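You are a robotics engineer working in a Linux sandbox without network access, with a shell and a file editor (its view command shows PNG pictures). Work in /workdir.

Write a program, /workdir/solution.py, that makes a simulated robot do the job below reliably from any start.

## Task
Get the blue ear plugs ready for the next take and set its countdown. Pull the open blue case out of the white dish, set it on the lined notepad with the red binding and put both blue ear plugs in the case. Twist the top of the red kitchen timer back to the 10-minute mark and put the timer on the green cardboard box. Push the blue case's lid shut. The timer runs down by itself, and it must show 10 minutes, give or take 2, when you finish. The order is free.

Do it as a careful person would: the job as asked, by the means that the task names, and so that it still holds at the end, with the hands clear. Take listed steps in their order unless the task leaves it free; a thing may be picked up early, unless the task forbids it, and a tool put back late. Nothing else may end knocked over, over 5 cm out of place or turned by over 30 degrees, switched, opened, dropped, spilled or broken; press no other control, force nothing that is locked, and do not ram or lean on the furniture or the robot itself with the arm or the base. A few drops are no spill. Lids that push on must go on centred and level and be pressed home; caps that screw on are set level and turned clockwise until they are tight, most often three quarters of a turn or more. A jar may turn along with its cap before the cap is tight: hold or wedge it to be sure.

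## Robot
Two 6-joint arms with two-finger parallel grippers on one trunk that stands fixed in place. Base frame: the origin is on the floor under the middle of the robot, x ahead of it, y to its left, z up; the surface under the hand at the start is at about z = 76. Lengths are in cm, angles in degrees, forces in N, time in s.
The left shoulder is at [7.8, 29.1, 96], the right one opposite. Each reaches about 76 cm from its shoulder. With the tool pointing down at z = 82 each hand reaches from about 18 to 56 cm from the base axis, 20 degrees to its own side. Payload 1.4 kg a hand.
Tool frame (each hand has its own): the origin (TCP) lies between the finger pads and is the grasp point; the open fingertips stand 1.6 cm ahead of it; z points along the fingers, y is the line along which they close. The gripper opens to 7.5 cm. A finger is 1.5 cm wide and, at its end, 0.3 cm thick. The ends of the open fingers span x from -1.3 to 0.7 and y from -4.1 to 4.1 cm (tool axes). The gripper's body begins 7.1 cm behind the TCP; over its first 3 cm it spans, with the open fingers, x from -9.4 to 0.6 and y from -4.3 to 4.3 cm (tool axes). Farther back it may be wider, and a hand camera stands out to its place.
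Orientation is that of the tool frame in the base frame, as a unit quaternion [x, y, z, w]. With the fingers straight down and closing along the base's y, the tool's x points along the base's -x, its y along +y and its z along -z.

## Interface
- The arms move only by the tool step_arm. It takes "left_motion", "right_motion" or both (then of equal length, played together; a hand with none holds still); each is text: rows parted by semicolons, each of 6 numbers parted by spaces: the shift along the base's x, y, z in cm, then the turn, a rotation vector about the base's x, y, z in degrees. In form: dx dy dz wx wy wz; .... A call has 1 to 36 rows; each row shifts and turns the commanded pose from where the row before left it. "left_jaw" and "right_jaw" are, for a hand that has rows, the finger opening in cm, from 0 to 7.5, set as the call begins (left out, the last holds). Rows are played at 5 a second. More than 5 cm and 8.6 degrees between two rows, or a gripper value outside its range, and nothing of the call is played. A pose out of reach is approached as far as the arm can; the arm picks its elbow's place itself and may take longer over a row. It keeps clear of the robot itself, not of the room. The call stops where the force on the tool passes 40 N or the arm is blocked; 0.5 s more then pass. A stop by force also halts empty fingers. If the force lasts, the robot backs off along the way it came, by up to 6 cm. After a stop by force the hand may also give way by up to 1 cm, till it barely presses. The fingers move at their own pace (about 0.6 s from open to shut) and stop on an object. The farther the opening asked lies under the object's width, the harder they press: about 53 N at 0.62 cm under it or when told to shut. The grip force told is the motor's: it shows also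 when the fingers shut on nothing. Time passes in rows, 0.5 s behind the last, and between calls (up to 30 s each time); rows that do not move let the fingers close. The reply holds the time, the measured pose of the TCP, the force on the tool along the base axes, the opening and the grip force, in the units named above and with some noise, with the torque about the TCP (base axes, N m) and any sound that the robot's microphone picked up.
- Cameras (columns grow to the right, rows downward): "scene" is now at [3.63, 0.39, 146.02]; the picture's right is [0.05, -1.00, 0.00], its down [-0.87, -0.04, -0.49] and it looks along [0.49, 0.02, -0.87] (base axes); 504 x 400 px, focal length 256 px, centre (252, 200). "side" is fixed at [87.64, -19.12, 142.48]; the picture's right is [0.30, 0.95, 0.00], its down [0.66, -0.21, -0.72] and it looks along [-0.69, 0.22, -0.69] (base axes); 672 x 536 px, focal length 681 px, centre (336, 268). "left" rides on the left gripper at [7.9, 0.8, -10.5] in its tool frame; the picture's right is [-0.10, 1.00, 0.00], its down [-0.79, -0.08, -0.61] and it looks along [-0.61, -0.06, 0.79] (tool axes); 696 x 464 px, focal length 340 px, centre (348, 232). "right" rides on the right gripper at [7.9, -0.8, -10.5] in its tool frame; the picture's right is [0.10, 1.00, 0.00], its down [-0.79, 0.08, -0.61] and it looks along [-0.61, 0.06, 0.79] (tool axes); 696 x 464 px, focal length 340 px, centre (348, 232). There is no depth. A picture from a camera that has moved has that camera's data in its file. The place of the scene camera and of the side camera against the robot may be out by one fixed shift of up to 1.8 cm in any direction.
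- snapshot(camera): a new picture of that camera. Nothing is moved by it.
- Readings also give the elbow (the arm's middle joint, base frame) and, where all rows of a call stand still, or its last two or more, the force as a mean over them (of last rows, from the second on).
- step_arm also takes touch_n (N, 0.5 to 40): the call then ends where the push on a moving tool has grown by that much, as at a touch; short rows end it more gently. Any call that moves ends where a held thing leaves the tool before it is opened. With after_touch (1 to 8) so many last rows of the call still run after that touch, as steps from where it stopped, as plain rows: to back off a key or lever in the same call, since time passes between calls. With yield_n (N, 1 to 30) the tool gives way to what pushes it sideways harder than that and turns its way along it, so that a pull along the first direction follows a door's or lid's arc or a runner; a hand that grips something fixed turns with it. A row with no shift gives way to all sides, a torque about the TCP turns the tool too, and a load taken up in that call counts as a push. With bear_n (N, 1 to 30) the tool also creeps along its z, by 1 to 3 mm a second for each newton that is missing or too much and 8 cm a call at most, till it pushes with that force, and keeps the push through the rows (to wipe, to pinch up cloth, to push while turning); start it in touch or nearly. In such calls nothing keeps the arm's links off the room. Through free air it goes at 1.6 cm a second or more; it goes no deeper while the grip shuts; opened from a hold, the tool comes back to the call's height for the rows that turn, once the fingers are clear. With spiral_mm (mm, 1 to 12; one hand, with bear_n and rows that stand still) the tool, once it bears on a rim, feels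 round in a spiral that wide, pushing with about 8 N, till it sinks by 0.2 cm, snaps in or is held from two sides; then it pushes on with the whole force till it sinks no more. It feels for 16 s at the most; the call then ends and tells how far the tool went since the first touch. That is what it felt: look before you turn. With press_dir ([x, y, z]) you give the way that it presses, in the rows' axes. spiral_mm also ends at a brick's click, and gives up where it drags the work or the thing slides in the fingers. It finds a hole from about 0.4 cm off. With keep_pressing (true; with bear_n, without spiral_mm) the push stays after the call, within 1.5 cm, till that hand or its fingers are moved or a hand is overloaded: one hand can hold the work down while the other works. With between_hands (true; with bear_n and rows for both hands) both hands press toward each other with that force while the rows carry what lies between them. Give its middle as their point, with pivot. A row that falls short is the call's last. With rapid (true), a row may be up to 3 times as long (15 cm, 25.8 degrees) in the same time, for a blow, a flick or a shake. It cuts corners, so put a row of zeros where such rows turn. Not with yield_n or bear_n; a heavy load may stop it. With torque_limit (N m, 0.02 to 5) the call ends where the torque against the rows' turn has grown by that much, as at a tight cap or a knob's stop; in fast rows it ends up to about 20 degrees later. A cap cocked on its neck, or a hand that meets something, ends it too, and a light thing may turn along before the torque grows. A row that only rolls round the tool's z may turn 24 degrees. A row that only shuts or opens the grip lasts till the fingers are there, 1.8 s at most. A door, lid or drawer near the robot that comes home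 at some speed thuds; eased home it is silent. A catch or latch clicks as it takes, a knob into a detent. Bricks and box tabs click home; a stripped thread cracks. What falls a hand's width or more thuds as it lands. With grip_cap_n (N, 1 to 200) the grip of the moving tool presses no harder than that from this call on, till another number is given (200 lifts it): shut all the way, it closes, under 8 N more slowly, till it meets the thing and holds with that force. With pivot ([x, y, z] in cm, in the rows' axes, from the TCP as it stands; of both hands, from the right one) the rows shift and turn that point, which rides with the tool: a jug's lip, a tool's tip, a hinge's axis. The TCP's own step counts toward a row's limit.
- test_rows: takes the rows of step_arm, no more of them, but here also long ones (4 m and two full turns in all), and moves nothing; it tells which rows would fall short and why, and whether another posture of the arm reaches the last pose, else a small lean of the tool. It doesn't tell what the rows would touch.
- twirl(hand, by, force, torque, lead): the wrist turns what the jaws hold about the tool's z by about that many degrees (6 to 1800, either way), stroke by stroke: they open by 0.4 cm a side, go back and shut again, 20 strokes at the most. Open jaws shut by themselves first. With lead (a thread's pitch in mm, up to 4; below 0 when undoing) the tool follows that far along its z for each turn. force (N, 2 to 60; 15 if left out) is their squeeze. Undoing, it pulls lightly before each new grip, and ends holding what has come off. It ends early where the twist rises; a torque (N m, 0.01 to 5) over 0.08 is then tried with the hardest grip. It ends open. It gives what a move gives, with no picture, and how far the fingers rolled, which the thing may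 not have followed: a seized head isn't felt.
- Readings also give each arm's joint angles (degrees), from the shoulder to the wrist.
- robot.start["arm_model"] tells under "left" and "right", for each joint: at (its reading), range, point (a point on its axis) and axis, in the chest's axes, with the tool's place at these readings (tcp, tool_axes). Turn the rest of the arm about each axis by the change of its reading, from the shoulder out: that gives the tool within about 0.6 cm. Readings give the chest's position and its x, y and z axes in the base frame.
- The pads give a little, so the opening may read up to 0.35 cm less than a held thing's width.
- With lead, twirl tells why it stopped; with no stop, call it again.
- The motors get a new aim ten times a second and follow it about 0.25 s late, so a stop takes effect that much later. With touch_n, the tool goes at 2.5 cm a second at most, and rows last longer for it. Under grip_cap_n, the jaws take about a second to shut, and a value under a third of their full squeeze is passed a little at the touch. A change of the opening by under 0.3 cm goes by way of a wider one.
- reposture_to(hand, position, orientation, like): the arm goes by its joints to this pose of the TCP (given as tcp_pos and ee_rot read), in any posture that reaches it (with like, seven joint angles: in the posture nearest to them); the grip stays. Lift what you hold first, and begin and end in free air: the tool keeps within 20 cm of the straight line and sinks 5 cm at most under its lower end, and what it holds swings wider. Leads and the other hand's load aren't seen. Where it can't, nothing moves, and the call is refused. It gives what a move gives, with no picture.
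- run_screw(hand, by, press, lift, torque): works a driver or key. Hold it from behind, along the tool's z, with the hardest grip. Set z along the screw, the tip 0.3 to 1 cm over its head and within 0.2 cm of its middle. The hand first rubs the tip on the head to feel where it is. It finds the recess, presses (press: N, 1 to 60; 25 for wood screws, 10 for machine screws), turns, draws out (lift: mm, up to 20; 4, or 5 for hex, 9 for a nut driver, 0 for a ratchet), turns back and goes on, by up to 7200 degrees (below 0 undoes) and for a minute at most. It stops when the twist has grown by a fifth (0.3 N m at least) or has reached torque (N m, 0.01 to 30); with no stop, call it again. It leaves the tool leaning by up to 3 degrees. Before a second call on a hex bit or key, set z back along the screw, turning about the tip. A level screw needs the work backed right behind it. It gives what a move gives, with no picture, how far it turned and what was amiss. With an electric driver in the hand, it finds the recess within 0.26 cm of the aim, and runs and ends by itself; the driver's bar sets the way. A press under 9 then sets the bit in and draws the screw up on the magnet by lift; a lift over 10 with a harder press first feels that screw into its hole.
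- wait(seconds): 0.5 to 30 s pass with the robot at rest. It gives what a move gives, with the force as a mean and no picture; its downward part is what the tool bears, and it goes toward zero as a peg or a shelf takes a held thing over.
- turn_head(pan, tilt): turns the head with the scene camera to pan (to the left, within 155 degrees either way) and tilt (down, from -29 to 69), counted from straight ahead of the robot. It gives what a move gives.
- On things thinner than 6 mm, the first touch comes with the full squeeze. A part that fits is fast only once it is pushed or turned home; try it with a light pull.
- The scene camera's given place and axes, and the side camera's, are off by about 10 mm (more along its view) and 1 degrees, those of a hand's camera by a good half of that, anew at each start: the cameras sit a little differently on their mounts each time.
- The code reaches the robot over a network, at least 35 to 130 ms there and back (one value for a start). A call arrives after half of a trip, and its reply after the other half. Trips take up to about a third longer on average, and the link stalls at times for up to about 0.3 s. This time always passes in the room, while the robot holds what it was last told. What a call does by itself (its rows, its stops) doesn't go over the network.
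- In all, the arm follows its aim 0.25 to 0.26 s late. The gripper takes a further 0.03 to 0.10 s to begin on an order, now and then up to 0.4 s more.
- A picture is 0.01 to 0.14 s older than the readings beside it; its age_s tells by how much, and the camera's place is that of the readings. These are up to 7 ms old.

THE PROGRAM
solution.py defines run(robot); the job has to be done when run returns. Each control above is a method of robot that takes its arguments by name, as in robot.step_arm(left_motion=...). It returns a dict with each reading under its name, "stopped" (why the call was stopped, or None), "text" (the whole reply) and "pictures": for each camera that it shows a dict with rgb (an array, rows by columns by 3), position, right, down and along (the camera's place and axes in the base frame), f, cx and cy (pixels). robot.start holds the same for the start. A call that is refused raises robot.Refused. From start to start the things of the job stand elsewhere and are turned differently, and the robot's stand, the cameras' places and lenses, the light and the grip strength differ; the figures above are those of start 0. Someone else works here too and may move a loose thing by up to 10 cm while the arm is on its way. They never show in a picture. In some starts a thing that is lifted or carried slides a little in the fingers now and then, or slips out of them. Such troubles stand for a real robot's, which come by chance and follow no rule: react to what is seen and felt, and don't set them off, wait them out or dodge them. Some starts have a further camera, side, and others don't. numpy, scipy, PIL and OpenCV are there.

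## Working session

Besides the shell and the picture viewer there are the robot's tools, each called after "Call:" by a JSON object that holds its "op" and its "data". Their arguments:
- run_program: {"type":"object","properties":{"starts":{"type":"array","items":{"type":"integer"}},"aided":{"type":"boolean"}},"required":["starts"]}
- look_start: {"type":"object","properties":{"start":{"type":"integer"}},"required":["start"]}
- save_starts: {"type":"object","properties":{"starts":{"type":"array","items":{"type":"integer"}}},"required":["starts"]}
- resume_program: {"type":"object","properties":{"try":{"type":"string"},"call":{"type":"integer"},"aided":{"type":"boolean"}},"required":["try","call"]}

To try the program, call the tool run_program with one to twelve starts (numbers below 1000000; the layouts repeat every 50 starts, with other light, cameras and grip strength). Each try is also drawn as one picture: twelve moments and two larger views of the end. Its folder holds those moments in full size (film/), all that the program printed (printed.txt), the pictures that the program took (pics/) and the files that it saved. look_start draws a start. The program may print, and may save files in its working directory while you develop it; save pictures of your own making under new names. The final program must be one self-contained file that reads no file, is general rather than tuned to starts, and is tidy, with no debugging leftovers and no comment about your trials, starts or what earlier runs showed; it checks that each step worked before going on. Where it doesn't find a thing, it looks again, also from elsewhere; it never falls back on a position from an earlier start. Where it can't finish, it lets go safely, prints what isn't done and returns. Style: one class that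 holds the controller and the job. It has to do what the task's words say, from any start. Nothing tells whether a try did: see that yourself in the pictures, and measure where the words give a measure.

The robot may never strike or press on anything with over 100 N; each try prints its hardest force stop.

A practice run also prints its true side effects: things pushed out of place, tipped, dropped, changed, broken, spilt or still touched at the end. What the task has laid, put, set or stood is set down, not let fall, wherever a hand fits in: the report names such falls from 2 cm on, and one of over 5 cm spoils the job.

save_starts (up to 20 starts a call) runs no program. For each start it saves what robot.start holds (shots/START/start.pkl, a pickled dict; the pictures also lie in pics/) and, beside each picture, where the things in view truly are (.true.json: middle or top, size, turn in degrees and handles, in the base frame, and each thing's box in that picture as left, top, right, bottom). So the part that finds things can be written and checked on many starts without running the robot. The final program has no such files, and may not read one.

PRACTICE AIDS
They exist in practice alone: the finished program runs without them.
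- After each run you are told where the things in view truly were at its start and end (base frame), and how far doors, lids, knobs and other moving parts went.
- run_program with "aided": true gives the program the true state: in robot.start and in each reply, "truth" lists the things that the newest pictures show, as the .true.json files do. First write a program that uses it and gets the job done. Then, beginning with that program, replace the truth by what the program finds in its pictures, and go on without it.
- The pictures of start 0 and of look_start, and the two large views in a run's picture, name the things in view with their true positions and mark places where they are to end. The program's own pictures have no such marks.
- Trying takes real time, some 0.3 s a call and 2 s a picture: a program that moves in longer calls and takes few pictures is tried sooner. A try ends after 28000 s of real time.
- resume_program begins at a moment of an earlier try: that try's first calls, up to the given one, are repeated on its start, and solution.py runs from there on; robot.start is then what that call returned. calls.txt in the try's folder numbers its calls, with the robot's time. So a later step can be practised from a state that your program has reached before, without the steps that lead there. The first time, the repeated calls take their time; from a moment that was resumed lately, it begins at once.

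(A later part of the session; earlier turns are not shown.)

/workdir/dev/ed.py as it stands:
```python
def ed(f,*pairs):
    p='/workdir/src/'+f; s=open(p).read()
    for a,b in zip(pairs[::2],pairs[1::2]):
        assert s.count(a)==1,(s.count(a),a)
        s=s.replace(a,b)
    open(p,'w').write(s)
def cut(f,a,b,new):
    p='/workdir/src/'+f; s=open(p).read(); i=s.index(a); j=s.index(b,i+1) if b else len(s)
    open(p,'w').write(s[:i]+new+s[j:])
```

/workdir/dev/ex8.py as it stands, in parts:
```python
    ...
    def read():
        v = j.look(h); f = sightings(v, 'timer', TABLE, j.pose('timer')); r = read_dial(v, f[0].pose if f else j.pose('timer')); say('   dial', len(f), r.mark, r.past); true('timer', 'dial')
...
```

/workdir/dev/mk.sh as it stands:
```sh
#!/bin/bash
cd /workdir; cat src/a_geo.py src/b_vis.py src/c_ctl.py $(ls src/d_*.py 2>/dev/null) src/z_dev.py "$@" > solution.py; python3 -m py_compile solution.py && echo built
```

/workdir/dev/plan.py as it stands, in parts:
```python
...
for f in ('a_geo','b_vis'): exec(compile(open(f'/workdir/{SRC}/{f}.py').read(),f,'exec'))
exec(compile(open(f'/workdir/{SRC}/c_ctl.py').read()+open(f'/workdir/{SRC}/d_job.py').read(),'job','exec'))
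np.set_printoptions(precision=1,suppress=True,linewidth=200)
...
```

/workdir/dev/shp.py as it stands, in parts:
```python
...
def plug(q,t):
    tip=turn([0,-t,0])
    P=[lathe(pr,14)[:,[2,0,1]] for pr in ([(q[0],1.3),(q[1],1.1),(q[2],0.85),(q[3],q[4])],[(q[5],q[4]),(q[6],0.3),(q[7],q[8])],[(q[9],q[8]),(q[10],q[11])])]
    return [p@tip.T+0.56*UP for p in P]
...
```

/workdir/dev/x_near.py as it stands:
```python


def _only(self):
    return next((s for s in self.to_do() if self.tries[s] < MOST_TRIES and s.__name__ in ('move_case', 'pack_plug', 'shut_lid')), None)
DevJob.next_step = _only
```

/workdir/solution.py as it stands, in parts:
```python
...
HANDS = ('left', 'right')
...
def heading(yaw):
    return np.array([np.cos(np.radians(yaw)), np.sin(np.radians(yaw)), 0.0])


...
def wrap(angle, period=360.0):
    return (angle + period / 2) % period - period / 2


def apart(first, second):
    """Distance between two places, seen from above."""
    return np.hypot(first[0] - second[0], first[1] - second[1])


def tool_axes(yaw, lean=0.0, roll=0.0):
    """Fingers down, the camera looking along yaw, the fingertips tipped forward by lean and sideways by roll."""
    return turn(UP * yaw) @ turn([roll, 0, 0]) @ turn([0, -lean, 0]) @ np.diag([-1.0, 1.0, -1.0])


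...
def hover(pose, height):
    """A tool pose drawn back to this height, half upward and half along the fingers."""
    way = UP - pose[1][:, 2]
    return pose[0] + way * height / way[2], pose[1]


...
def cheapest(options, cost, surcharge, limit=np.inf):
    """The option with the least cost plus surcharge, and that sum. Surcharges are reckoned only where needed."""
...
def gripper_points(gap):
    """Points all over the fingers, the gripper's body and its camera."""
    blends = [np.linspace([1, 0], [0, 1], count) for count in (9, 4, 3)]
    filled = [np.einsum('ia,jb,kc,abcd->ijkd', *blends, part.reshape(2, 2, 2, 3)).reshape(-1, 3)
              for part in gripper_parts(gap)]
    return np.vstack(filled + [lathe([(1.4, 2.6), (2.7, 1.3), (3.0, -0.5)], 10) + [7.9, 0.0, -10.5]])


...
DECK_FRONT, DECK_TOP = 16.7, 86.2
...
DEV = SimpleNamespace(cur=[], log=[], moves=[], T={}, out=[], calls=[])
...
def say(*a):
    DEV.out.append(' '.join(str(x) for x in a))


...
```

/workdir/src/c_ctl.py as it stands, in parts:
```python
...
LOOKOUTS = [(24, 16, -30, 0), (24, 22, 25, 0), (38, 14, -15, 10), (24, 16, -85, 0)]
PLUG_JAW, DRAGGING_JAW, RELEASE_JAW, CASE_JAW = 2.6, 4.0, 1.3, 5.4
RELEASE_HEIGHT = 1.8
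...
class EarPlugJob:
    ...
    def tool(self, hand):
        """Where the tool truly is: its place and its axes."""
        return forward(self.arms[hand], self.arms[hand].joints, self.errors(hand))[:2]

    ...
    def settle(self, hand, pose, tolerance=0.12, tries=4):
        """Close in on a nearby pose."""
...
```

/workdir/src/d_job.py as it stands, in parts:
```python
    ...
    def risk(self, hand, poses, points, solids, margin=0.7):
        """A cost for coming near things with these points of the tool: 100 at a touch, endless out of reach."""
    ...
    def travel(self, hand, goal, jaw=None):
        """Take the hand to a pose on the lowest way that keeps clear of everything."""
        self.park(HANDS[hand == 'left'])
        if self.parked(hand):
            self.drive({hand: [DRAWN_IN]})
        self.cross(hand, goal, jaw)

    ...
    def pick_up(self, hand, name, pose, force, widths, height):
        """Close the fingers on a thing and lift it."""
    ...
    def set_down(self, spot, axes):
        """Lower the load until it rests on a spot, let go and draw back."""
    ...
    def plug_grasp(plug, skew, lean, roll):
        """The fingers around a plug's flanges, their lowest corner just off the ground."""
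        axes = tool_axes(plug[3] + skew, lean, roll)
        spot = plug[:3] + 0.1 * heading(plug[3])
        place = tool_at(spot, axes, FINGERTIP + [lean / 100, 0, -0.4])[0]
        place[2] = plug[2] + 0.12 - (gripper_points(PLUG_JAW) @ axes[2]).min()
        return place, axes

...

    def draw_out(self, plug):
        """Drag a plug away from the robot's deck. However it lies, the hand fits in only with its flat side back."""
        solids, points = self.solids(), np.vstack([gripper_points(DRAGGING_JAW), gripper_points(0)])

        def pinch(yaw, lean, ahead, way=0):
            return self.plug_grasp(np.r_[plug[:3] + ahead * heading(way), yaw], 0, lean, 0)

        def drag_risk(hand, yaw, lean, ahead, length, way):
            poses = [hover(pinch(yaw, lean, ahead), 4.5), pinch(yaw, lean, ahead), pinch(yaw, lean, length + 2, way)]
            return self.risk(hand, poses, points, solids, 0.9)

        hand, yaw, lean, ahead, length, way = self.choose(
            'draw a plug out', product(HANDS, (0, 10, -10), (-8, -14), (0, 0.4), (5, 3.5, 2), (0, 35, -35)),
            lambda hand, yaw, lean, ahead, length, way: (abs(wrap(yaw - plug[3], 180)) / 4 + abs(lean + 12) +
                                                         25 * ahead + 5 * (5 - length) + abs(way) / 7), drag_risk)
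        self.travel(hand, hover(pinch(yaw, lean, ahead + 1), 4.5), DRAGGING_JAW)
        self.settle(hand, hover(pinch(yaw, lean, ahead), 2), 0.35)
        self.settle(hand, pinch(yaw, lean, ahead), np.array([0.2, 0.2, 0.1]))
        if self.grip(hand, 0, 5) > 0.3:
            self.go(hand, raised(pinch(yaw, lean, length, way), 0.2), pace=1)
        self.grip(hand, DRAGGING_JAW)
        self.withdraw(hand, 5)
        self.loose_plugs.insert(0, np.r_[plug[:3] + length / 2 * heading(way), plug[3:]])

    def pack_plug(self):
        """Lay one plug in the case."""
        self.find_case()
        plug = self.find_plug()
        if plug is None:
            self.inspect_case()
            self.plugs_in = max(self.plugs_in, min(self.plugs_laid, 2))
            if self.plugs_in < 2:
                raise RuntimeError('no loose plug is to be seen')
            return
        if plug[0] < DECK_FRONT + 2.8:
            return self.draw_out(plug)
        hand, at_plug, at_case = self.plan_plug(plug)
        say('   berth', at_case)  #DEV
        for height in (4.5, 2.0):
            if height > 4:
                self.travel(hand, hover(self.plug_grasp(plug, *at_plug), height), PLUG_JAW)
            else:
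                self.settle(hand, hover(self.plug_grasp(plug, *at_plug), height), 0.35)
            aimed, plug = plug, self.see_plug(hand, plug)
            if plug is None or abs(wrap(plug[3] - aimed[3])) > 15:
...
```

```bash
cd /workdir/dev && python3 - <<'E'
from ed import *
cut('d_job.py','    def draw_out(self, plug):','    def pack_plug(self):',
'''    def shift_plug(self, plug):
        """Lay a plug farther from the robot's deck, beside which the hand fits in only one way; False if it can't."""
        solids, points = self.solids(), np.vstack([gripper_points(SHIFTING_JAW), gripper_points(0)])

        def pinch(yaw, lean, ahead, way=0):
            return self.plug_grasp(np.r_[plug[:3] + ahead * heading(way), yaw], 0, lean, 0)

        def unhandy(hand, yaw, lean, ahead, length, way):
            return (abs(wrap(yaw - plug[3], 180)) / 4 + abs(lean + 12) + 25 * ahead +
                    5 * (5 - length * heading(way)[0]) + apart(self.tool(hand)[0], plug) / 10)

        def shift_risk(hand, yaw, lean, ahead, length, way):
            poses = [hover(pinch(yaw, lean, ahead), 4.5), pinch(yaw, lean, ahead), pinch(yaw, lean, length + 2, way)]
            return self.risk(hand, poses, points, solids, 0.9)

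        option = cheapest(product(HANDS, (0, 10, -10), (-8, -14), (0, 0.4), (5, 3), (0, 35, -35, 60, -60)),
                          unhandy, shift_risk, 120)[0]
        say('   choose draw a plug out', option)  #DEV
        if option is None:
            return False
        hand, yaw, lean, ahead, length, way = option
        spot = plug[:3] + length * heading(way)
        self.travel(hand, hover(pinch(yaw, lean, ahead + 1), 4.5), SHIFTING_JAW)
        self.settle(hand, hover(pinch(yaw, lean, ahead), 2), 0.35)
        self.settle(hand, pinch(yaw, lean, ahead), 0.2)
        self.pick_up(hand, 'plug', plug, 6, (0.3, 2.8), 1)
        self.set_down(spot, tool_axes(yaw, lean))
        self.loose_plugs.insert(0, np.r_[spot, plug[3:]])
        return True

''')
ed('d_job.py','''        if plug[0] < DECK_FRONT + 2.8:
            return self.draw_out(plug)
''','''        if plug[0] < DECK_FRONT + 2.8 and self.shift_plug(plug):
            return
''')
ed('c_ctl.py',"DRAGGING_JAW","SHIFTING_JAW")
E
./mk.sh dev/x_near.py; cd ..; python3 - <<'E'
s=open('solution.py').read()
s=s.replace("if plug[0] < DECK_FRONT + 2.8 and","if (plug[0] < DECK_FRONT + 2.8 or (plug[0] < 22 and not hasattr(self, 'did'))) and").replace("        hand, yaw, lean, ahead, length, way = option\n","        hand, yaw, lean, ahead, length, way = option; self.did = 1\n")
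open('solution.py','w').write(s)
E
```

```text
built
```

Call:
{"op": "run_program", "data": {"starts": [847,47,947,765,782,770], "aided": true}}

```text
start 847: the program ran to its end; ended at 161 s after 129 calls; force stops 0; side effects: none; picture: runs/041_start847/film.png
truly, at the start (base frame, cm): ear plug case middle [50.0, 9.0, 77.6], turned -90.0 degrees; test log pad middle [32.8, 5.8, 76.3], turned 176.0 degrees; two-flange ear plug middle [26.1, 18.4, 76.6], turned -28.0 degrees; two-flange ear plug middle [18.3, 10.2, 76.6], turned 33.0 degrees; dial middle [36.0, -15.0, 80.8], turned to 104.2 degrees (shut 0.0, open 355.0); kitchen timer middle [36.0, -15.0, 77.7], turned -90.0 degrees; large ear plug box middle [54.4, -13.3, 77.3], turned -20.0 degrees; ear plug case lid middle [46.7, 9.0, 80.1], turned to 120.0 degrees (shut 0.0, open 170.0); drying dish middle [50.0, 9.0, 77.2], turned -90.0 degrees; table tripod middle [50.1, -42.8, 94.2], turned -90.0 degrees; pocket camera middle [50.0, -45.1, 109.4], turned -112.0 degrees; camera swivel arm middle [50.6, -43.5, 114.3], turned to -0.0 degrees (shut -90.0, open 90.0); camera head middle [50.3, -44.6, 114.6], turned to -0.0 degrees (shut -45.0, open 45.0); mobile phone middle [45.3, -50.5, 108.4], turned -112.0 degrees; camera cable middle [61.4, -38.1, 89.2]; right mouse button middle [64.8, -25.4, 78.5], slid to -0.0 (shut 0.0, open 0.1)
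truly, at the end (base frame, cm): ear plug case middle [34.4, 3.6, 77.5], turned -144.0 degrees; test log pad middle [32.8, 5.8, 76.3], turned 176.0 degrees; two-flange ear plug middle [35.1, 4.0, 77.4], turned -55.0 degrees; two-flange ear plug middle [34.1, 3.1, 77.4], turned -47.0 degrees; dial middle [36.0, -15.0, 80.8], turned to 88.2 degrees (shut 0.0, open 355.0); kitchen timer middle [36.0, -15.0, 77.7], turned -90.0 degrees; large ear plug box middle [54.4, -13.3, 77.3], turned -20.0 degrees; ear plug case lid middle [34.4, 3.6, 78.7], turned to -0.0 degrees (shut 0.0, open 170.0); mobile phone middle [45.3, -50.5, 108.4], turned -112.0 degrees; table tripod middle [50.1, -42.8, 94.2], turned -90.0 degrees; pocket camera middle [50.0, -45.1, 109.4], turned -112.0 degrees; camera head middle [50.3, -44.6, 114.6], turned to -0.0 degrees (shut -45.0, open 45.0); camera swivel arm middle [50.6, -43.5, 114.3], turned to -0.0 degrees (shut -90.0, open 90.0); demonstration ear block middle [46.5, 63.4, 78.1], turned -90.0 degrees; camera cable middle [61.4, -38.1, 89.2]; laptop lid middle [70.3, -49.8, 96.6], turned to 113.5 degrees (shut 0.0, open 135.0)
truly, parts that move: dial turns from 0 (shut) to 355 (open) degrees: 104.2 at the start, 88.2 to 104.2 on the way, 88.2 at the end; ear plug case lid turns from 0 (shut) to 170 (open) degrees: 120 at the start, -0 to 120.1 on the way, -0 at the end; camera swivel arm turns from -90 (shut) to 90 (open) degrees: -0 at the start, -0 to -0 on the way, -0 at the end; camera head turns from -45 (shut) to 45 (open) degrees: -0 at the start, -0 to -0 on the way, -0 at the end; right mouse button slides from 0 (shut) to 1 (open) mm: -0 at the start, -0 to -0 on the way, -0 at the end; laptop lid turns from 0 (shut) to 135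 (open) degrees: 113.5 at the start, 113.5 to 113.5 on the way, 113.5 at the end; ear plug case lid turns from 0 (shut) to 170 (open) degrees: 120 at the start, 120 to 120 on the way, 120 at the end; ear plug case lid turns from 0 (shut) to 170 (open) degrees: 26 at the start, 26 to 26 on the way, 26 at the end
Not done: the timer is not set; the timer is not on the box

start 47: the program ran to its end; ended at 153 s after 126 calls; force stops 0; side effects: none; picture: runs/041_start47/film.png
truly, at the start (base frame, cm): ear plug case middle [50.0, 9.0, 77.6], turned -90.0 degrees; test log pad middle [32.8, 5.8, 76.3], turned 176.0 degrees; two-flange ear plug middle [26.1, 18.4, 76.6], turned -28.0 degrees; two-flange ear plug middle [18.3, 10.2, 76.6], turned 33.0 degrees; dial middle [36.0, -15.0, 80.8], turned to 104.2 degrees (shut 0.0, open 355.0); kitchen timer middle [36.0, -15.0, 77.7], turned -90.0 degrees; large ear plug box middle [54.4, -13.3, 77.3], turned -20.0 degrees; ear plug case lid middle [46.7, 9.0, 80.1], turned to 120.0 degrees (shut 0.0, open 170.0); drying dish middle [50.0, 9.0, 77.2], turned -90.0 degrees; table tripod middle [50.1, -42.8, 94.2], turned -90.0 degrees
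truly, at the end (base frame, cm): ear plug case middle [34.6, 3.6, 77.5], turned -132.0 degrees; test log pad middle [32.8, 5.8, 76.3], turned 176.0 degrees; two-flange ear plug middle [35.1, 4.1, 77.4], turned -45.0 degrees; two-flange ear plug middle [34.1, 3.1, 77.4], turned -46.0 degrees; dial middle [36.0, -15.0, 80.8], turned to 88.9 degrees (shut 0.0, open 355.0); kitchen timer middle [36.0, -15.0, 77.7], turned -90.0 degrees; large ear plug box middle [54.4, -13.3, 77.3], turned -20.0 degrees; ear plug case lid middle [34.7, 3.6, 78.7], turned to -0.0 degrees (shut 0.0, open 170.0); mobile phone middle [45.3, -50.5, 108.4], turned -112.0 degrees; table tripod middle [50.1, -42.8, 94.2], turned -90.0 degrees; pocket camera middle [50.0, -45.1, 109.4], turned -112.0 degrees; camera head middle [50.3, -44.6, 114.6], turned to -0.0 degrees (shut -45.0, open 45.0); camera swivel arm middle [50.6, -43.5, 114.3], turned to -0.0 degrees (shut -90.0, open 90.0); demonstration ear block middle [46.5, 63.4, 78.1], turned -90.0 degrees; camera cable middle [61.4, -38.1, 89.2]; laptop lid middle [70.3, -49.8, 96.6], turned to 113.5 degrees (shut 0.0, open 135.0)
truly, parts that move: dial turns from 0 (shut) to 355 (open) degrees: 104.2 at the start, 88.9 to 104.2 on the way, 88.9 at the end; ear plug case lid turns from 0 (shut) to 170 (open) degrees: 120 at the start, -0 to 120.2 on the way, -0 at the end; camera swivel arm turns from -90 (shut) to 90 (open) degrees: -0 at the start, -0 to -0 on the way, -0 at the end; camera head turns from -45 (shut) to 45 (open) degrees: -0 at the start, -0 to -0 on the way, -0 at the end; right mouse button slides from 0 (shut) to 1 (open) mm: -0 at the start, -0 to -0 on the way, -0 at the end; mouse wheel turns from 0 (shut) to 360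 (open) degrees: -0 at the start, -0 to -0 on the way, -0 at the end; laptop lid turns from 0 (shut) to 135 (open) degrees: 113.5 at the start, 113.5 to 113.5 on the way, 113.5 at the end; ear plug case lid turns from 0 (shut) to 170 (open) degrees: 120 at the start, 120 to 120 on the way, 120 at the end
Not done: the timer is not set; the timer is not on the box

start 947: the program ran to its end; ended at 153 s after 128 calls; force stops 0; side effects: none; picture: runs/041_start947/film.png
truly, at the start (base frame, cm): ear plug case middle [50.0, 9.0, 77.6], turned -90.0 degrees; test log pad middle [32.8, 5.8, 76.3], turned 176.0 degrees; two-flange ear plug middle [26.1, 18.4, 76.6], turned -28.0 degrees; two-flange ear plug middle [18.3, 10.2, 76.6], turned 33.0 degrees; dial middle [36.0, -15.0, 80.8], turned to 104.2 degrees (shut 0.0, open 355.0); kitchen timer middle [36.0, -15.0, 77.7], turned -90.0 degrees; large ear plug box middle [54.4, -13.3, 77.3], turned -20.0 degrees; ear plug case lid middle [46.7, 9.0, 80.1], turned to 120.0 degrees (shut 0.0, open 170.0); drying dish middle [50.0, 9.0, 77.2], turned -90.0 degrees; table tripod middle [50.1, -42.8, 94.2], turned -90.0 degrees; pocket camera middle [50.0, -45.1, 109.4], turned -112.0 degrees; camera record button middle [51.7, -45.0, 107.6], slid to -0.0 (shut 0.0, open 0.1); camera swivel arm middle [50.6, -43.5, 114.3], turned to -0.0 degrees (shut -90.0, open 90.0); camera cable middle [61.4, -38.1, 89.2]; right mouse button middle [64.8, -25.4, 78.5], slid to -0.0 (shut 0.0, open 0.1); camera power button middle [51.2, -46.3, 107.6], slid to -0.0 (shut 0.0, open 0.1)
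truly, at the end (base frame, cm): ear plug case middle [34.5, 3.6, 77.5], turned -131.0 degrees; test log pad middle [32.8, 5.8, 76.3], turned 176.0 degrees; two-flange ear plug middle [34.6, 4.0, 77.4], turned -41.0 degrees; two-flange ear plug middle [34.1, 3.0, 77.4], turned -30.0 degrees; dial middle [36.0, -15.0, 80.8], turned to 88.9 degrees (shut 0.0, open 355.0); kitchen timer middle [36.0, -15.0, 77.7], turned -90.0 degrees; large ear plug box middle [54.4, -13.3, 77.3], turned -20.0 degrees; ear plug case lid middle [34.5, 3.6, 78.7], turned to -0.0 degrees (shut 0.0, open 170.0); mobile phone middle [45.3, -50.5, 108.4], turned -112.0 degrees; table tripod middle [50.1, -42.8, 94.2], turned -90.0 degrees; pocket camera middle [50.0, -45.1, 109.4], turned -112.0 degrees; camera power button middle [51.2, -46.3, 107.6], slid to -0.0 (shut 0.0, open 0.1); camera record button middle [51.7, -45.0, 107.6], slid to -0.0 (shut 0.0, open 0.1); small camera plug middle [52.7, -46.2, 105.9], turned -112.0 degrees; camera head middle [50.3, -44.6, 114.6], turned to -0.0 degrees (shut -45.0, open 45.0); camera swivel arm middle [50.6, -43.5, 114.3], turned to -0.0 degrees (shut -90.0, open 90.0)
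truly, parts that move: dial turns from 0 (shut) to 355 (open) degrees: 104.2 at the start, 88.9 to 104.2 on the way, 88.9 at the end; ear plug case lid turns from 0 (shut) to 170 (open) degrees: 120 at the start, -0 to 120.1 on the way, -0 at the end; camera record button slides from 0 (shut) to 1 (open) mm: -0 at the start, -0 to -0 on the way, -0 at the end; camera swivel arm turns from -90 (shut) to 90 (open) degrees: -0 at the start, -0 to -0 on the way, -0 at the end; right mouse button slides from 0 (shut) to 1 (open) mm: -0 at the start, -0 to -0 on the way, -0 at the end; camera power button slides from 0 (shut) to 1 (open) mm: -0 at the start, -0 to -0 on the way, -0 at the end; camera head turns from -45 (shut) to 45 (open) degrees: -0 at the start, -0 to -0 on the way, -0 at the end
Not done: the timer is not set; the timer is not on the box

start 765: the program ran to its end; ended at 161 s after 133 calls; force stops 0; side effects: none; picture: runs/041_start765/film.png
truly, at the start (base frame, cm): ear plug case middle [50.0, 9.0, 77.6], turned -90.0 degrees; test log pad middle [35.1, 14.3, 76.3], turned 165.0 degrees; two-flange ear plug middle [29.1, -2.0, 76.6], turned 12.0 degrees; two-flange ear plug middle [20.3, -9.7, 76.6], turned 106.0 degrees; dial middle [36.0, -15.0, 80.8], turned to 104.1 degrees (shut 0.0, open 355.0); kitchen timer middle [36.0, -15.0, 77.7], turned -90.0 degrees; large ear plug box middle [59.8, -10.5, 77.3], turned -1.0 degrees; ear plug case lid middle [46.7, 9.0, 80.1], turned to 120.0 degrees (shut 0.0, open 170.0); demonstration ear block middle [46.5, 63.4, 78.1], turned -90.0 degrees; drying dish middle [50.0, 9.0, 77.2], turned -90.0 degrees; table tripod middle [50.1, -42.8, 94.2], turned -90.0 degrees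; pocket camera middle [50.0, -45.1, 109.4], turned -112.0 degrees; camera swivel arm middle [50.6, -43.5, 114.3], turned to -0.0 degrees (shut -90.0, open 90.0); camera head middle [50.3, -44.6, 114.6], turned to -0.0 degrees (shut -45.0, open 45.0)
truly, at the end (base frame, cm): ear plug case middle [34.9, 14.4, 77.5], turned -115.0 degrees; test log pad middle [35.1, 14.3, 76.3], turned 165.0 degrees; two-flange ear plug middle [35.0, 15.0, 77.4], turned -23.0 degrees; two-flange ear plug middle [34.5, 14.1, 77.4], turned 164.0 degrees; dial middle [36.0, -15.0, 80.8], turned to 88.0 degrees (shut 0.0, open 355.0); kitchen timer middle [36.0, -15.0, 77.7], turned -90.0 degrees; large ear plug box middle [59.8, -10.5, 77.3], turned -1.0 degrees; ear plug case lid middle [35.0, 14.4, 78.7], turned to -0.0 degrees (shut 0.0, open 170.0); mobile phone middle [45.3, -50.5, 108.4], turned -112.0 degrees; table tripod middle [50.1, -42.8, 94.2], turned -90.0 degrees; pocket camera middle [50.0, -45.1, 109.4], turned -112.0 degrees; camera head middle [50.3, -44.6, 114.6], turned to -0.0 degrees (shut -45.0, open 45.0); camera swivel arm middle [50.6, -43.5, 114.3], turned to -0.0 degrees (shut -90.0, open 90.0); demonstration ear block middle [46.5, 63.4, 78.1], turned -90.0 degrees; camera cable middle [61.4, -38.1, 89.2]; laptop lid middle [70.3, -49.8, 96.6], turned to 113.5 degrees (shut 0.0, open 135.0)
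truly, parts that move: dial turns from 0 (shut) to 355 (open) degrees: 104.1 at the start, 88 to 104.1 on the way, 88 at the end; ear plug case lid turns from 0 (shut) to 170 (open) degrees: 120 at the start, -0 to 120.2 on the way, -0 at the end; camera swivel arm turns from -90 (shut) to 90 (open) degrees: -0 at the start, -0 to -0 on the way, -0 at the end; camera head turns from -45 (shut) to 45 (open) degrees: -0 at the start, -0 to -0 on the way, -0 at the end; right mouse button slides from 0 (shut) to 1 (open) mm: -0 at the start, -0 to -0 on the way, -0 at the end; mouse wheel turns from 0 (shut) to 360 (open) degrees: -0 at the start, -0 to -0 on the way, -0 at the end; laptop lid turns from 0 (shut) to 135 (open) degrees: 113.5 at the start, 113.5 to 113.5 on the way, 113.5 at the end; ear plug case lid turns from 0 (shut) to 170 (open) degrees: 120 at the start, 120 to 120 on the way, 120 at the end
Not done: the timer is not set; the timer is not on the box

start 782: the program ran to its end; ended at 176 s after 133 calls; force stops 0; side effects: none; picture: runs/041_start782/film.png
truly, at the start (base frame, cm): ear plug case middle [50.0, 9.0, 77.6], turned -90.0 degrees; test log pad middle [31.6, 5.0, 76.3], turned -65.0 degrees; two-flange ear plug middle [20.5, 3.6, 76.6], turned 106.0 degrees; two-flange ear plug middle [25.1, -13.2, 76.6], turned -82.0 degrees; dial middle [36.0, -15.0, 80.8], turned to 104.1 degrees (shut 0.0, open 355.0); kitchen timer middle [36.0, -15.0, 77.7], turned -90.0 degrees; large ear plug box middle [51.2, -4.3, 77.3], turned 126.0 degrees; ear plug case lid middle [46.7, 9.0, 80.1], turned to 120.0 degrees (shut 0.0, open 170.0); demonstration ear block middle [46.5, 63.4, 78.1], turned -90.0 degrees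; drying dish middle [50.0, 9.0, 77.2], turned -90.0 degrees; table tripod middle [50.1, -42.8, 94.2], turned -90.0 degrees; pocket camera middle [50.0, -45.1, 109.4], turned -112.0 degrees; camera swivel arm middle [50.6, -43.5, 114.3], turned to -0.0 degrees (shut -90.0, open 90.0); small camera plug middle [52.7, -46.2, 105.9], turned -112.0 degrees; camera cable middle [61.4, -38.1, 89.2]; camera head middle [50.3, -44.6, 114.6], turned to -0.0 degrees (shut -45.0, open 45.0)
truly, at the end (base frame, cm): ear plug case middle [35.1, 5.0, 77.5], turned -131.0 degrees; test log pad middle [31.6, 5.0, 76.3], turned -65.0 degrees; two-flange ear plug middle [34.6, 4.7, 77.4], turned 146.0 degrees; two-flange ear plug middle [35.6, 5.5, 77.4], turned 132.0 degrees; dial middle [36.0, -15.0, 80.8], turned to 86.5 degrees (shut 0.0, open 355.0); kitchen timer middle [36.0, -15.0, 77.7], turned -90.0 degrees; large ear plug box middle [51.2, -4.3, 77.3], turned 126.0 degrees; ear plug case lid middle [35.2, 4.9, 78.7], turned to -0.0 degrees (shut 0.0, open 170.0); mobile phone middle [45.3, -50.5, 108.4], turned -112.0 degrees; table tripod middle [50.1, -42.8, 94.2], turned -90.0 degrees; pocket camera middle [50.0, -45.1, 109.4], turned -112.0 degrees; small camera plug middle [52.7, -46.2, 105.9], turned -112.0 degrees; camera head middle [50.3, -44.6, 114.6], turned to -0.0 degrees (shut -45.0, open 45.0); camera swivel arm middle [50.6, -43.5, 114.3], turned to -0.0 degrees (shut -90.0, open 90.0); demonstration ear block middle [46.5, 63.4, 78.1], turned -90.0 degrees; camera cable middle [61.4, -38.1, 89.2]
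truly, parts that move: dial turns from 0 (shut) to 355 (open) degrees: 104.1 at the start, 86.5 to 104.1 on the way, 86.5 at the end; ear plug case lid turns from 0 (shut) to 170 (open) degrees: 120 at the start, -0 to 120.1 on the way, -0 at the end; camera swivel arm turns from -90 (shut) to 90 (open) degrees: -0 at the start, -0 to -0 on the way, -0 at the end; camera head turns from -45 (shut) to 45 (open) degrees: -0 at the start, -0 to -0 on the way, -0 at the end; right mouse button slides from 0 (shut) to 1 (open) mm: -0 at the start, -0 to -0 on the way, -0 at the end; ear plug case lid turns from 0 (shut) to 170 (open) degrees: 120 at the start, 120 to 120 on the way, 120 at the end; ear plug case lid turns from 0 (shut) to 170 (open) degrees: 26 at the start, 26 to 26 on the way, 26 at the end; ear plug case lid turns from 0 (shut) to 170 (open) degrees: 120 at the start, 120 to 120 on the way, 120 at the end
Not done: the timer is not set; the timer is not on the box

start 770: the program ran to its end; ended at 166 s after 132 calls; force stops 0; side effects: none; picture: runs/041_start770/film.png
truly, at the start (base frame, cm): ear plug case middle [55.0, 9.0, 77.6], turned -90.0 degrees; test log pad middle [39.3, 3.0, 76.3], turned 148.0 degrees; two-flange ear plug middle [40.7, 20.6, 76.6], turned 164.0 degrees; two-flange ear plug middle [21.1, 7.2, 76.6], turned -141.0 degrees; dial middle [41.0, -15.0, 80.8], turned to 104.1 degrees (shut 0.0, open 355.0); kitchen timer middle [41.0, -15.0, 77.7], turned -90.0 degrees; large ear plug box middle [61.5, -23.0, 77.3], turned -178.0 degrees; ear plug case lid middle [51.7, 9.0, 80.1], turned to 120.0 degrees (shut 0.0, open 170.0); drying dish middle [55.0, 9.0, 77.2], turned -90.0 degrees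; demonstration ear block middle [51.5, 63.4, 78.1], turned -90.0 degrees; table tripod middle [55.1, -42.8, 94.2], turned -90.0 degrees; pocket camera middle [55.0, -45.1, 109.4], turned -112.0 degrees; camera swivel arm middle [55.6, -43.5, 114.3], turned to -0.0 degrees (shut -90.0, open 90.0); camera head middle [55.3, -44.6, 114.6], turned to -0.0 degrees (shut -45.0, open 45.0); small camera plug middle [57.7, -46.2, 105.9], turned -112.0 degrees; mobile phone middle [50.3, -50.5, 108.4], turned -112.0 degrees
truly, at the end (base frame, cm): ear plug case middle [39.3, 3.0, 77.5], turned -129.0 degrees; test log pad middle [39.3, 3.0, 76.3], turned 148.0 degrees; two-flange ear plug middle [39.5, 3.2, 77.4], turned 131.0 degrees; two-flange ear plug middle [38.7, 2.4, 77.5], turned 142.0 degrees; dial middle [41.0, -15.0, 80.8], turned to 87.4 degrees (shut 0.0, open 355.0); kitchen timer middle [41.0, -15.0, 77.7], turned -90.0 degrees; large ear plug box middle [61.5, -23.0, 77.3], turned -178.0 degrees; ear plug case lid middle [39.4, 3.0, 78.7], turned to -0.0 degrees (shut 0.0, open 170.0); mobile phone middle [50.3, -50.5, 108.4], turned -112.0 degrees; table tripod middle [55.1, -42.8, 94.2], turned -90.0 degrees; pocket camera middle [55.0, -45.1, 109.4], turned -112.0 degrees; small camera plug middle [57.7, -46.2, 105.9], turned -112.0 degrees; camera head middle [55.3, -44.6, 114.6], turned to -0.0 degrees (shut -45.0, open 45.0); camera swivel arm middle [55.6, -43.5, 114.3], turned to -0.0 degrees (shut -90.0, open 90.0); demonstration ear block middle [51.5, 63.4, 78.1], turned -90.0 degrees; camera cable middle [66.4, -38.1, 89.2]
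truly, parts that move: dial turns from 0 (shut) to 355 (open) degrees: 104.1 at the start, 87.4 to 104.1 on the way, 87.4 at the end; ear plug case lid turns from 0 (shut) to 170 (open) degrees: 120 at the start, -0 to 120.1 on the way, -0 at the end; camera swivel arm turns from -90 (shut) to 90 (open) degrees: -0 at the start, -0 to -0 on the way, -0 at the end; camera head turns from -45 (shut) to 45 (open) degrees: -0 at the start, -0 to -0 on the way, -0 at the end; ear plug case lid turns from 0 (shut) to 170 (open) degrees: 120 at the start, 120 to 120 on the way, 120 at the end; ear plug case lid turns from 0 (shut) to 170 (open) degrees: 26 at the start, 26 to 26 on the way, 26 at the end; ear plug case lid turns from 0 (shut) to 170 (open) degrees: 120 at the start, 120 to 120 on the way, 120 at the end; ear plug case lid turns from 0 (shut) to 170 (open) degrees: 120 at the start, 120 to 120 on the way, 120 at the end
Not done: the timer is not set; the timer is not on the box
```

```bash
cd /workdir && for s in 847 47 947 765 782 770; do echo "== $s"; grep -B1 -A36 "draw a plug out" runs/041_start$s/out.txt | grep -E "  plug \[|draw a plug|take a plug|gap [0-2]\.[0-9]+ ([3-9]|[1-9][0-9])\.|PRINT" | cut -c1-130 | head -8; grep -c "STEP pack_plug" runs/041_start$s/out.txt; done
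```

```text
== 847
      plug [18.29  9.94 75.98 34.86 -4.2 ]
   choose draw a plug out ('left', 0, -8, 0, 5, 35)
#59 t=71.5 l [18.32  9.98 77.68] y0 l-8 e [ 0.    0.02 -0.08] F [0.3, 1.7, 0.7] gap 0.72 33.2  
#60 t=73.0 l [18.24 10.04 78.66] y0 l-8 e [-0.26  0.29 -0.35] F [-0.3, 0.5, -2.5] gap 0.64 8.7  
#61 t=74.8 l [22.28 12.92 78.5 ] y-0 l-8 e [-0.14 -0.05  0.09] F [-2.3, 0.8, 0.7] gap 0.66 9.7  
#62 t=76.1 l [22.47 12.7  77.57] y-0 l-8 e [ 0.3  -0.31  0.59] F [1.5, 0.0, 5.7] gap 0.68 9.8  
#63 t=76.9 l [22.37 12.68 77.64] y-0 l-8 e [-0.09  0.02  0.05] F [1.7, -0.1, -0.5] gap 0.68 9.5  
      plug [22.47 12.48 75.94 10.49 -5.87]
3
== 47
      plug [17.9   9.75 75.95 35.07 -5.1 ]
   choose draw a plug out ('left', 0, -14, 0.4, 5, 60)
#63 t=70.8 l [18.5   9.91 77.78] y0 l-14 e [ 0.02  0.09 -0.05] F [-0.1, 0.1, -0.4] gap 1.03 4.5  
#64 t=71.8 l [18.42  9.96 78.78] y0 l-14 e [-0.26  0.35 -0.31] F [0.1, 0.0, -2.6] gap 1.03 4.7  
#65 t=73.6 l [20.86 14.02 78.68] y0 l-14 e [-0.14 -0.27 -0.19] F [2.5, -2.2, -2.0] gap 1.03 4.5  
#66 t=75.0 l [21.07 14.06 77.72] y-0 l-14 e [ 0.26 -0.36  0.63] F [-1.7, 0.6, 5.5] gap 1.03 3.8  
#67 t=75.7 l [21.   13.97 77.73] y-0 l-14 e [-0.08  0.01  0.01] F [-1.4, 1.9, 0.2] gap 1.03 4.2  
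      plug [20.43 13.55 75.93 26.02 -1.95]
3
== 947
      plug [18.42 10.22 75.98 34.69 -3.59]
   choose draw a plug out ('left', 0, -8, 0, 5, 35)
#60 t=68.2 l [18.51 10.36 77.77] y0 l-8 e [0.05 0.09 0.05] F [-0.3, -0.5, 0.0] gap 0.78 12.2  
#61 t=69.6 l [18.59 10.35 78.85] y0 l-8 e [-0.12  0.3  -0.19] F [1.0, 0.0, -2.4] gap 0.78 8.1  
#62 t=71.4 l [22.56 13.26 78.56] y-0 l-8 e [-0.06 -0.02  0.11] F [-3.6, 1.2, 1.6] gap 0.78 8.6  
#63 t=72.7 l [22.73 13.06 77.63] y-0 l-8 e [ 0.4  -0.27  0.64] F [0.6, 0.1, 6.3] gap 0.78 8.0  
#64 t=73.4 l [22.69 13.08 77.68] y-0 l-8 e [-0.06  0.13  0.1 ] F [-1.3, 1.0, 0.8] gap 0.78 7.9  
      plug [22.38 13.01 75.88  3.26 -7.28]
3
== 765
      plug [ 20.28  -9.6   75.93 107.28  -4.66]
   choose draw a plug out ('left', 0, -14, 0, 5, 35)
#65 t=79.8 l [20.53 -9.64 77.97] y-0 l-14 e [0.03 0.03 0.1 ] F [0.9, 0.2, -0.5] gap 2.47 4.4  
#66 t=80.7 l [20.47 -9.44 78.6 ] y-0 l-14 e [-0.16  0.48 -0.86] F [0.3, 0.5, -2.4] gap 2.47 4.8  
#67 t=82.5 l [24.64 -6.97 78.95] y0 l-14 e [-0.16 -0.17  0.08] F [1.0, -1.8, -1.1] gap 2.47 4.3  
#68 t=83.9 l [24.62 -6.89 77.89] y-0 l-14 e [ 0.12 -0.34  0.95] F [3.1, -4.6, 4.3] gap 2.47 4.7  
#69 t=84.7 l [24.57 -6.87 77.97] y-0 l-14 e [-0.04  0.08  0.14] F [-0.3, -1.0, -0.3] gap 2.47 4.7  
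      plug [ 24.52  -7.04  75.99 109.98  -4.41]
3
== 782
      plug [ 21.27   3.42  75.98 106.88  -7.12]
   choose draw a plug out ('right', 10, -8, 0, 5, -60)
#67 t=86.1 r [21.29  3.44 77.81] y10 l-8 e [-0.01 -0.06 -0.04] F [0.7, -0.9, 0.8] gap 2.52 7.6  
#68 t=87.1 r [21.23  3.32 78.51] y10 l-8 e [-0.16 -0.38 -0.84] F [0.2, 0.0, -2.8] gap 2.52 7.3  
#69 t=88.9 r [23.68 -0.81 78.7 ] y10 l-8 e [-0.25  0.04 -0.32] F [2.9, 6.7, -1.6] gap 2.52 7.2  
#70 t=90.3 r [23.67 -0.81 77.73] y10 l-8 e [0.05 0.32 0.72] F [0.9, 1.2, 4.5] gap 2.52 7.5  
#71 t=91.1 r [23.59 -0.79 77.8 ] y10 l-8 e [-0.04 -0.05  0.01] F [-0.2, -0.2, 1.0] gap 2.52 7.8  
      plug [ 23.66  -0.64  75.98 109.31  -6.57]
3
== 770
      plug [ 20.8    7.23  75.97 216.5   -0.54]
   choose draw a plug out ('left', 10, -14, 0, 5, 35)
#61 t=72.3 l [20.94  7.35 77.89] y10 l-14 e [0.01 0.09 0.03] F [-0.8, 0.5, 0.6] gap 0.89 7.4  
#62 t=73.4 l [20.93  7.41 78.9 ] y10 l-14 e [-0.24  0.3  -0.32] F [-0.2, -0.7, -2.7] gap 0.82 5.3  
#63 t=75.2 l [24.86 10.2  78.83] y10 l-14 e [-0.21 -0.12  0.29] F [-3.6, 1.6, 1.2] gap 0.82 5.5  
#64 t=76.4 l [24.93 10.18 77.78] y10 l-14 e [ 0.07 -0.18  0.68] F [0.2, -0.1, 4.1] gap 0.82 5.6  
#65 t=77.2 l [24.88 10.15 77.83] y10 l-14 e [-0.09  0.04  0.07] F [-0.4, 0.5, -0.2] gap 0.82 4.9  
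      plug [ 24.3    9.89  76.   197.91  -5.23]
3
```

```bash
cd /workdir && python3 dev/final.py && rm -rf src_041 && cp -r src src_041 && cp solution.py dev/solution_042.py; md5sum solution.py; grep -n -i -E "truth|DEV|open\(|pickle|imwrite|\.save\(|say\(" solution.py | head; diff runs/038_start717/solution.py solution.py; ls runs | sed 's/.*start//' | sort -n | uniq | awk '$1>=700' | tr '\n' ' '
```

```text
unused ['_', '__init__']
undefined []
unused attrs [] []
long [] lines 1658
67c22579159f26eda51f276a9c0f3efc  solution.py
203c203,204
< ROBOT_BODY = [solid(block([-15, 16.7], [-45, 45], [70, 86.2]))] + [
---
> DECK_FRONT, DECK_TOP = 16.7, 86.2
> ROBOT_BODY = [solid(block([-15, DECK_FRONT], [-45, 45], [70, DECK_TOP]))] + [
313a315,323
> def deck_seen(view):
>     """The strip of the robot's deck ahead of a camera that is over it. It ends where the brown of the wood begins."""
>     fronts = DECK_FRONT + np.arange(-2.0, 0.8, 0.1)
>     across = view.place[1] + (view.place[2] - DECK_TOP) * np.linspace(-0.7, 0.7, 15)
>     pixels = project(view, block(fronts, across, [DECK_TOP])).reshape(len(fronts), -1, 2)
>     brown = sample(view.rgb @ np.float32([3, 0, -2]), pixels).mean(1)
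>     return block([view.place[0], fronts[np.diff(brown).argmax()] + 0.15], across[[0, -1]], [DECK_TOP])
> 
> 
605c615
< PLUG_JAW, RELEASE_JAW, CASE_JAW = 2.6, 1.3, 5.4
---
> PLUG_JAW, SHIFTING_JAW, RELEASE_JAW, CASE_JAW = 2.6, 4.0, 1.3, 5.4
813,814c823,824
<         if camera in HANDS and view.place[0] < 16.5:
<             paint(view, view.hidden, [block([view.place[0], 17], view.place[1] + np.array([-12, 12]), [83])])
---
>         if camera in HANDS and view.place[0] < DECK_FRONT:
>             paint(view, view.hidden, [deck_seen(view)])
1223a1234,1262
>     def shift_plug(self, plug):
>         """Lay a plug farther from the robot's deck, beside which the hand fits in only one way; False if it can't."""
>         solids, points = self.solids(), np.vstack([gripper_points(SHIFTING_JAW), gripper_points(0)])
> 
>         def pinch(yaw, lean, ahead, way=0):
>             return self.plug_grasp(np.r_[plug[:3] + ahead * heading(way), yaw], 0, lean, 0)
> 
>         def unhandy(hand, yaw, lean, ahead, length, way):
>             return (abs(wrap(yaw - plug[3], 180)) / 4 + abs(lean + 12) + 25 * ahead +
>                     5 * (5 - length * heading(way)[0]) + apart(self.tool(hand)[0], plug) / 10)
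> 
>         def shift_risk(hand, yaw, lean, ahead, length, way):
>             poses = [hover(pinch(yaw, lean, ahead), 4.5), pinch(yaw, lean, ahead), pinch(yaw, lean, length + 2, way)]
>             return self.risk(hand, poses, points, solids, 0.9)
> 
>         option = cheapest(product(HANDS, (0, 10, -10), (-8, -14), (0, 0.4), (5, 3), (0, 35, -35, 60, -60)),
>                           unhandy, shift_risk, 120)[0]
>         if option is None:
>             return False
>         hand, yaw, lean, ahead, length, way = option
>         spot = plug[:3] + length * heading(way)
>         self.travel(hand, hover(pinch(yaw, lean, ahead + 1), 4.5), SHIFTING_JAW)
>         self.settle(hand, hover(pinch(yaw, lean, ahead), 2), 0.35)
>         self.settle(hand, pinch(yaw, lean, ahead), 0.2)
>         self.pick_up(hand, 'plug', plug, 6, (0.3, 2.8), 1)
>         self.set_down(spot, tool_axes(yaw, lean))
>         self.loose_plugs.insert(0, np.r_[spot, plug[3:]])
>         return True
> 
1233a1273,1274
>         if plug[0] < DECK_FRONT + 2.8 and self.shift_plug(plug):
>             return
1240,1242c1281,1283
<             plug = self.see_plug(hand, plug)
<             if plug is None:
<                 raise RuntimeError('the plug is no longer where it was')
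---
>             aimed, plug = plug, self.see_plug(hand, plug)
>             if plug is None or abs(wrap(plug[3] - aimed[3])) > 15:
>                 raise self.blocked(hand, self.tool(hand), 'the plug is not to be seen as it lay')
700 703 707 708 711 715 717 722 725 726 732 734 739 747 748 765 767 770 772 776 782 787 789 797 817 847 867 897 917 947 
```

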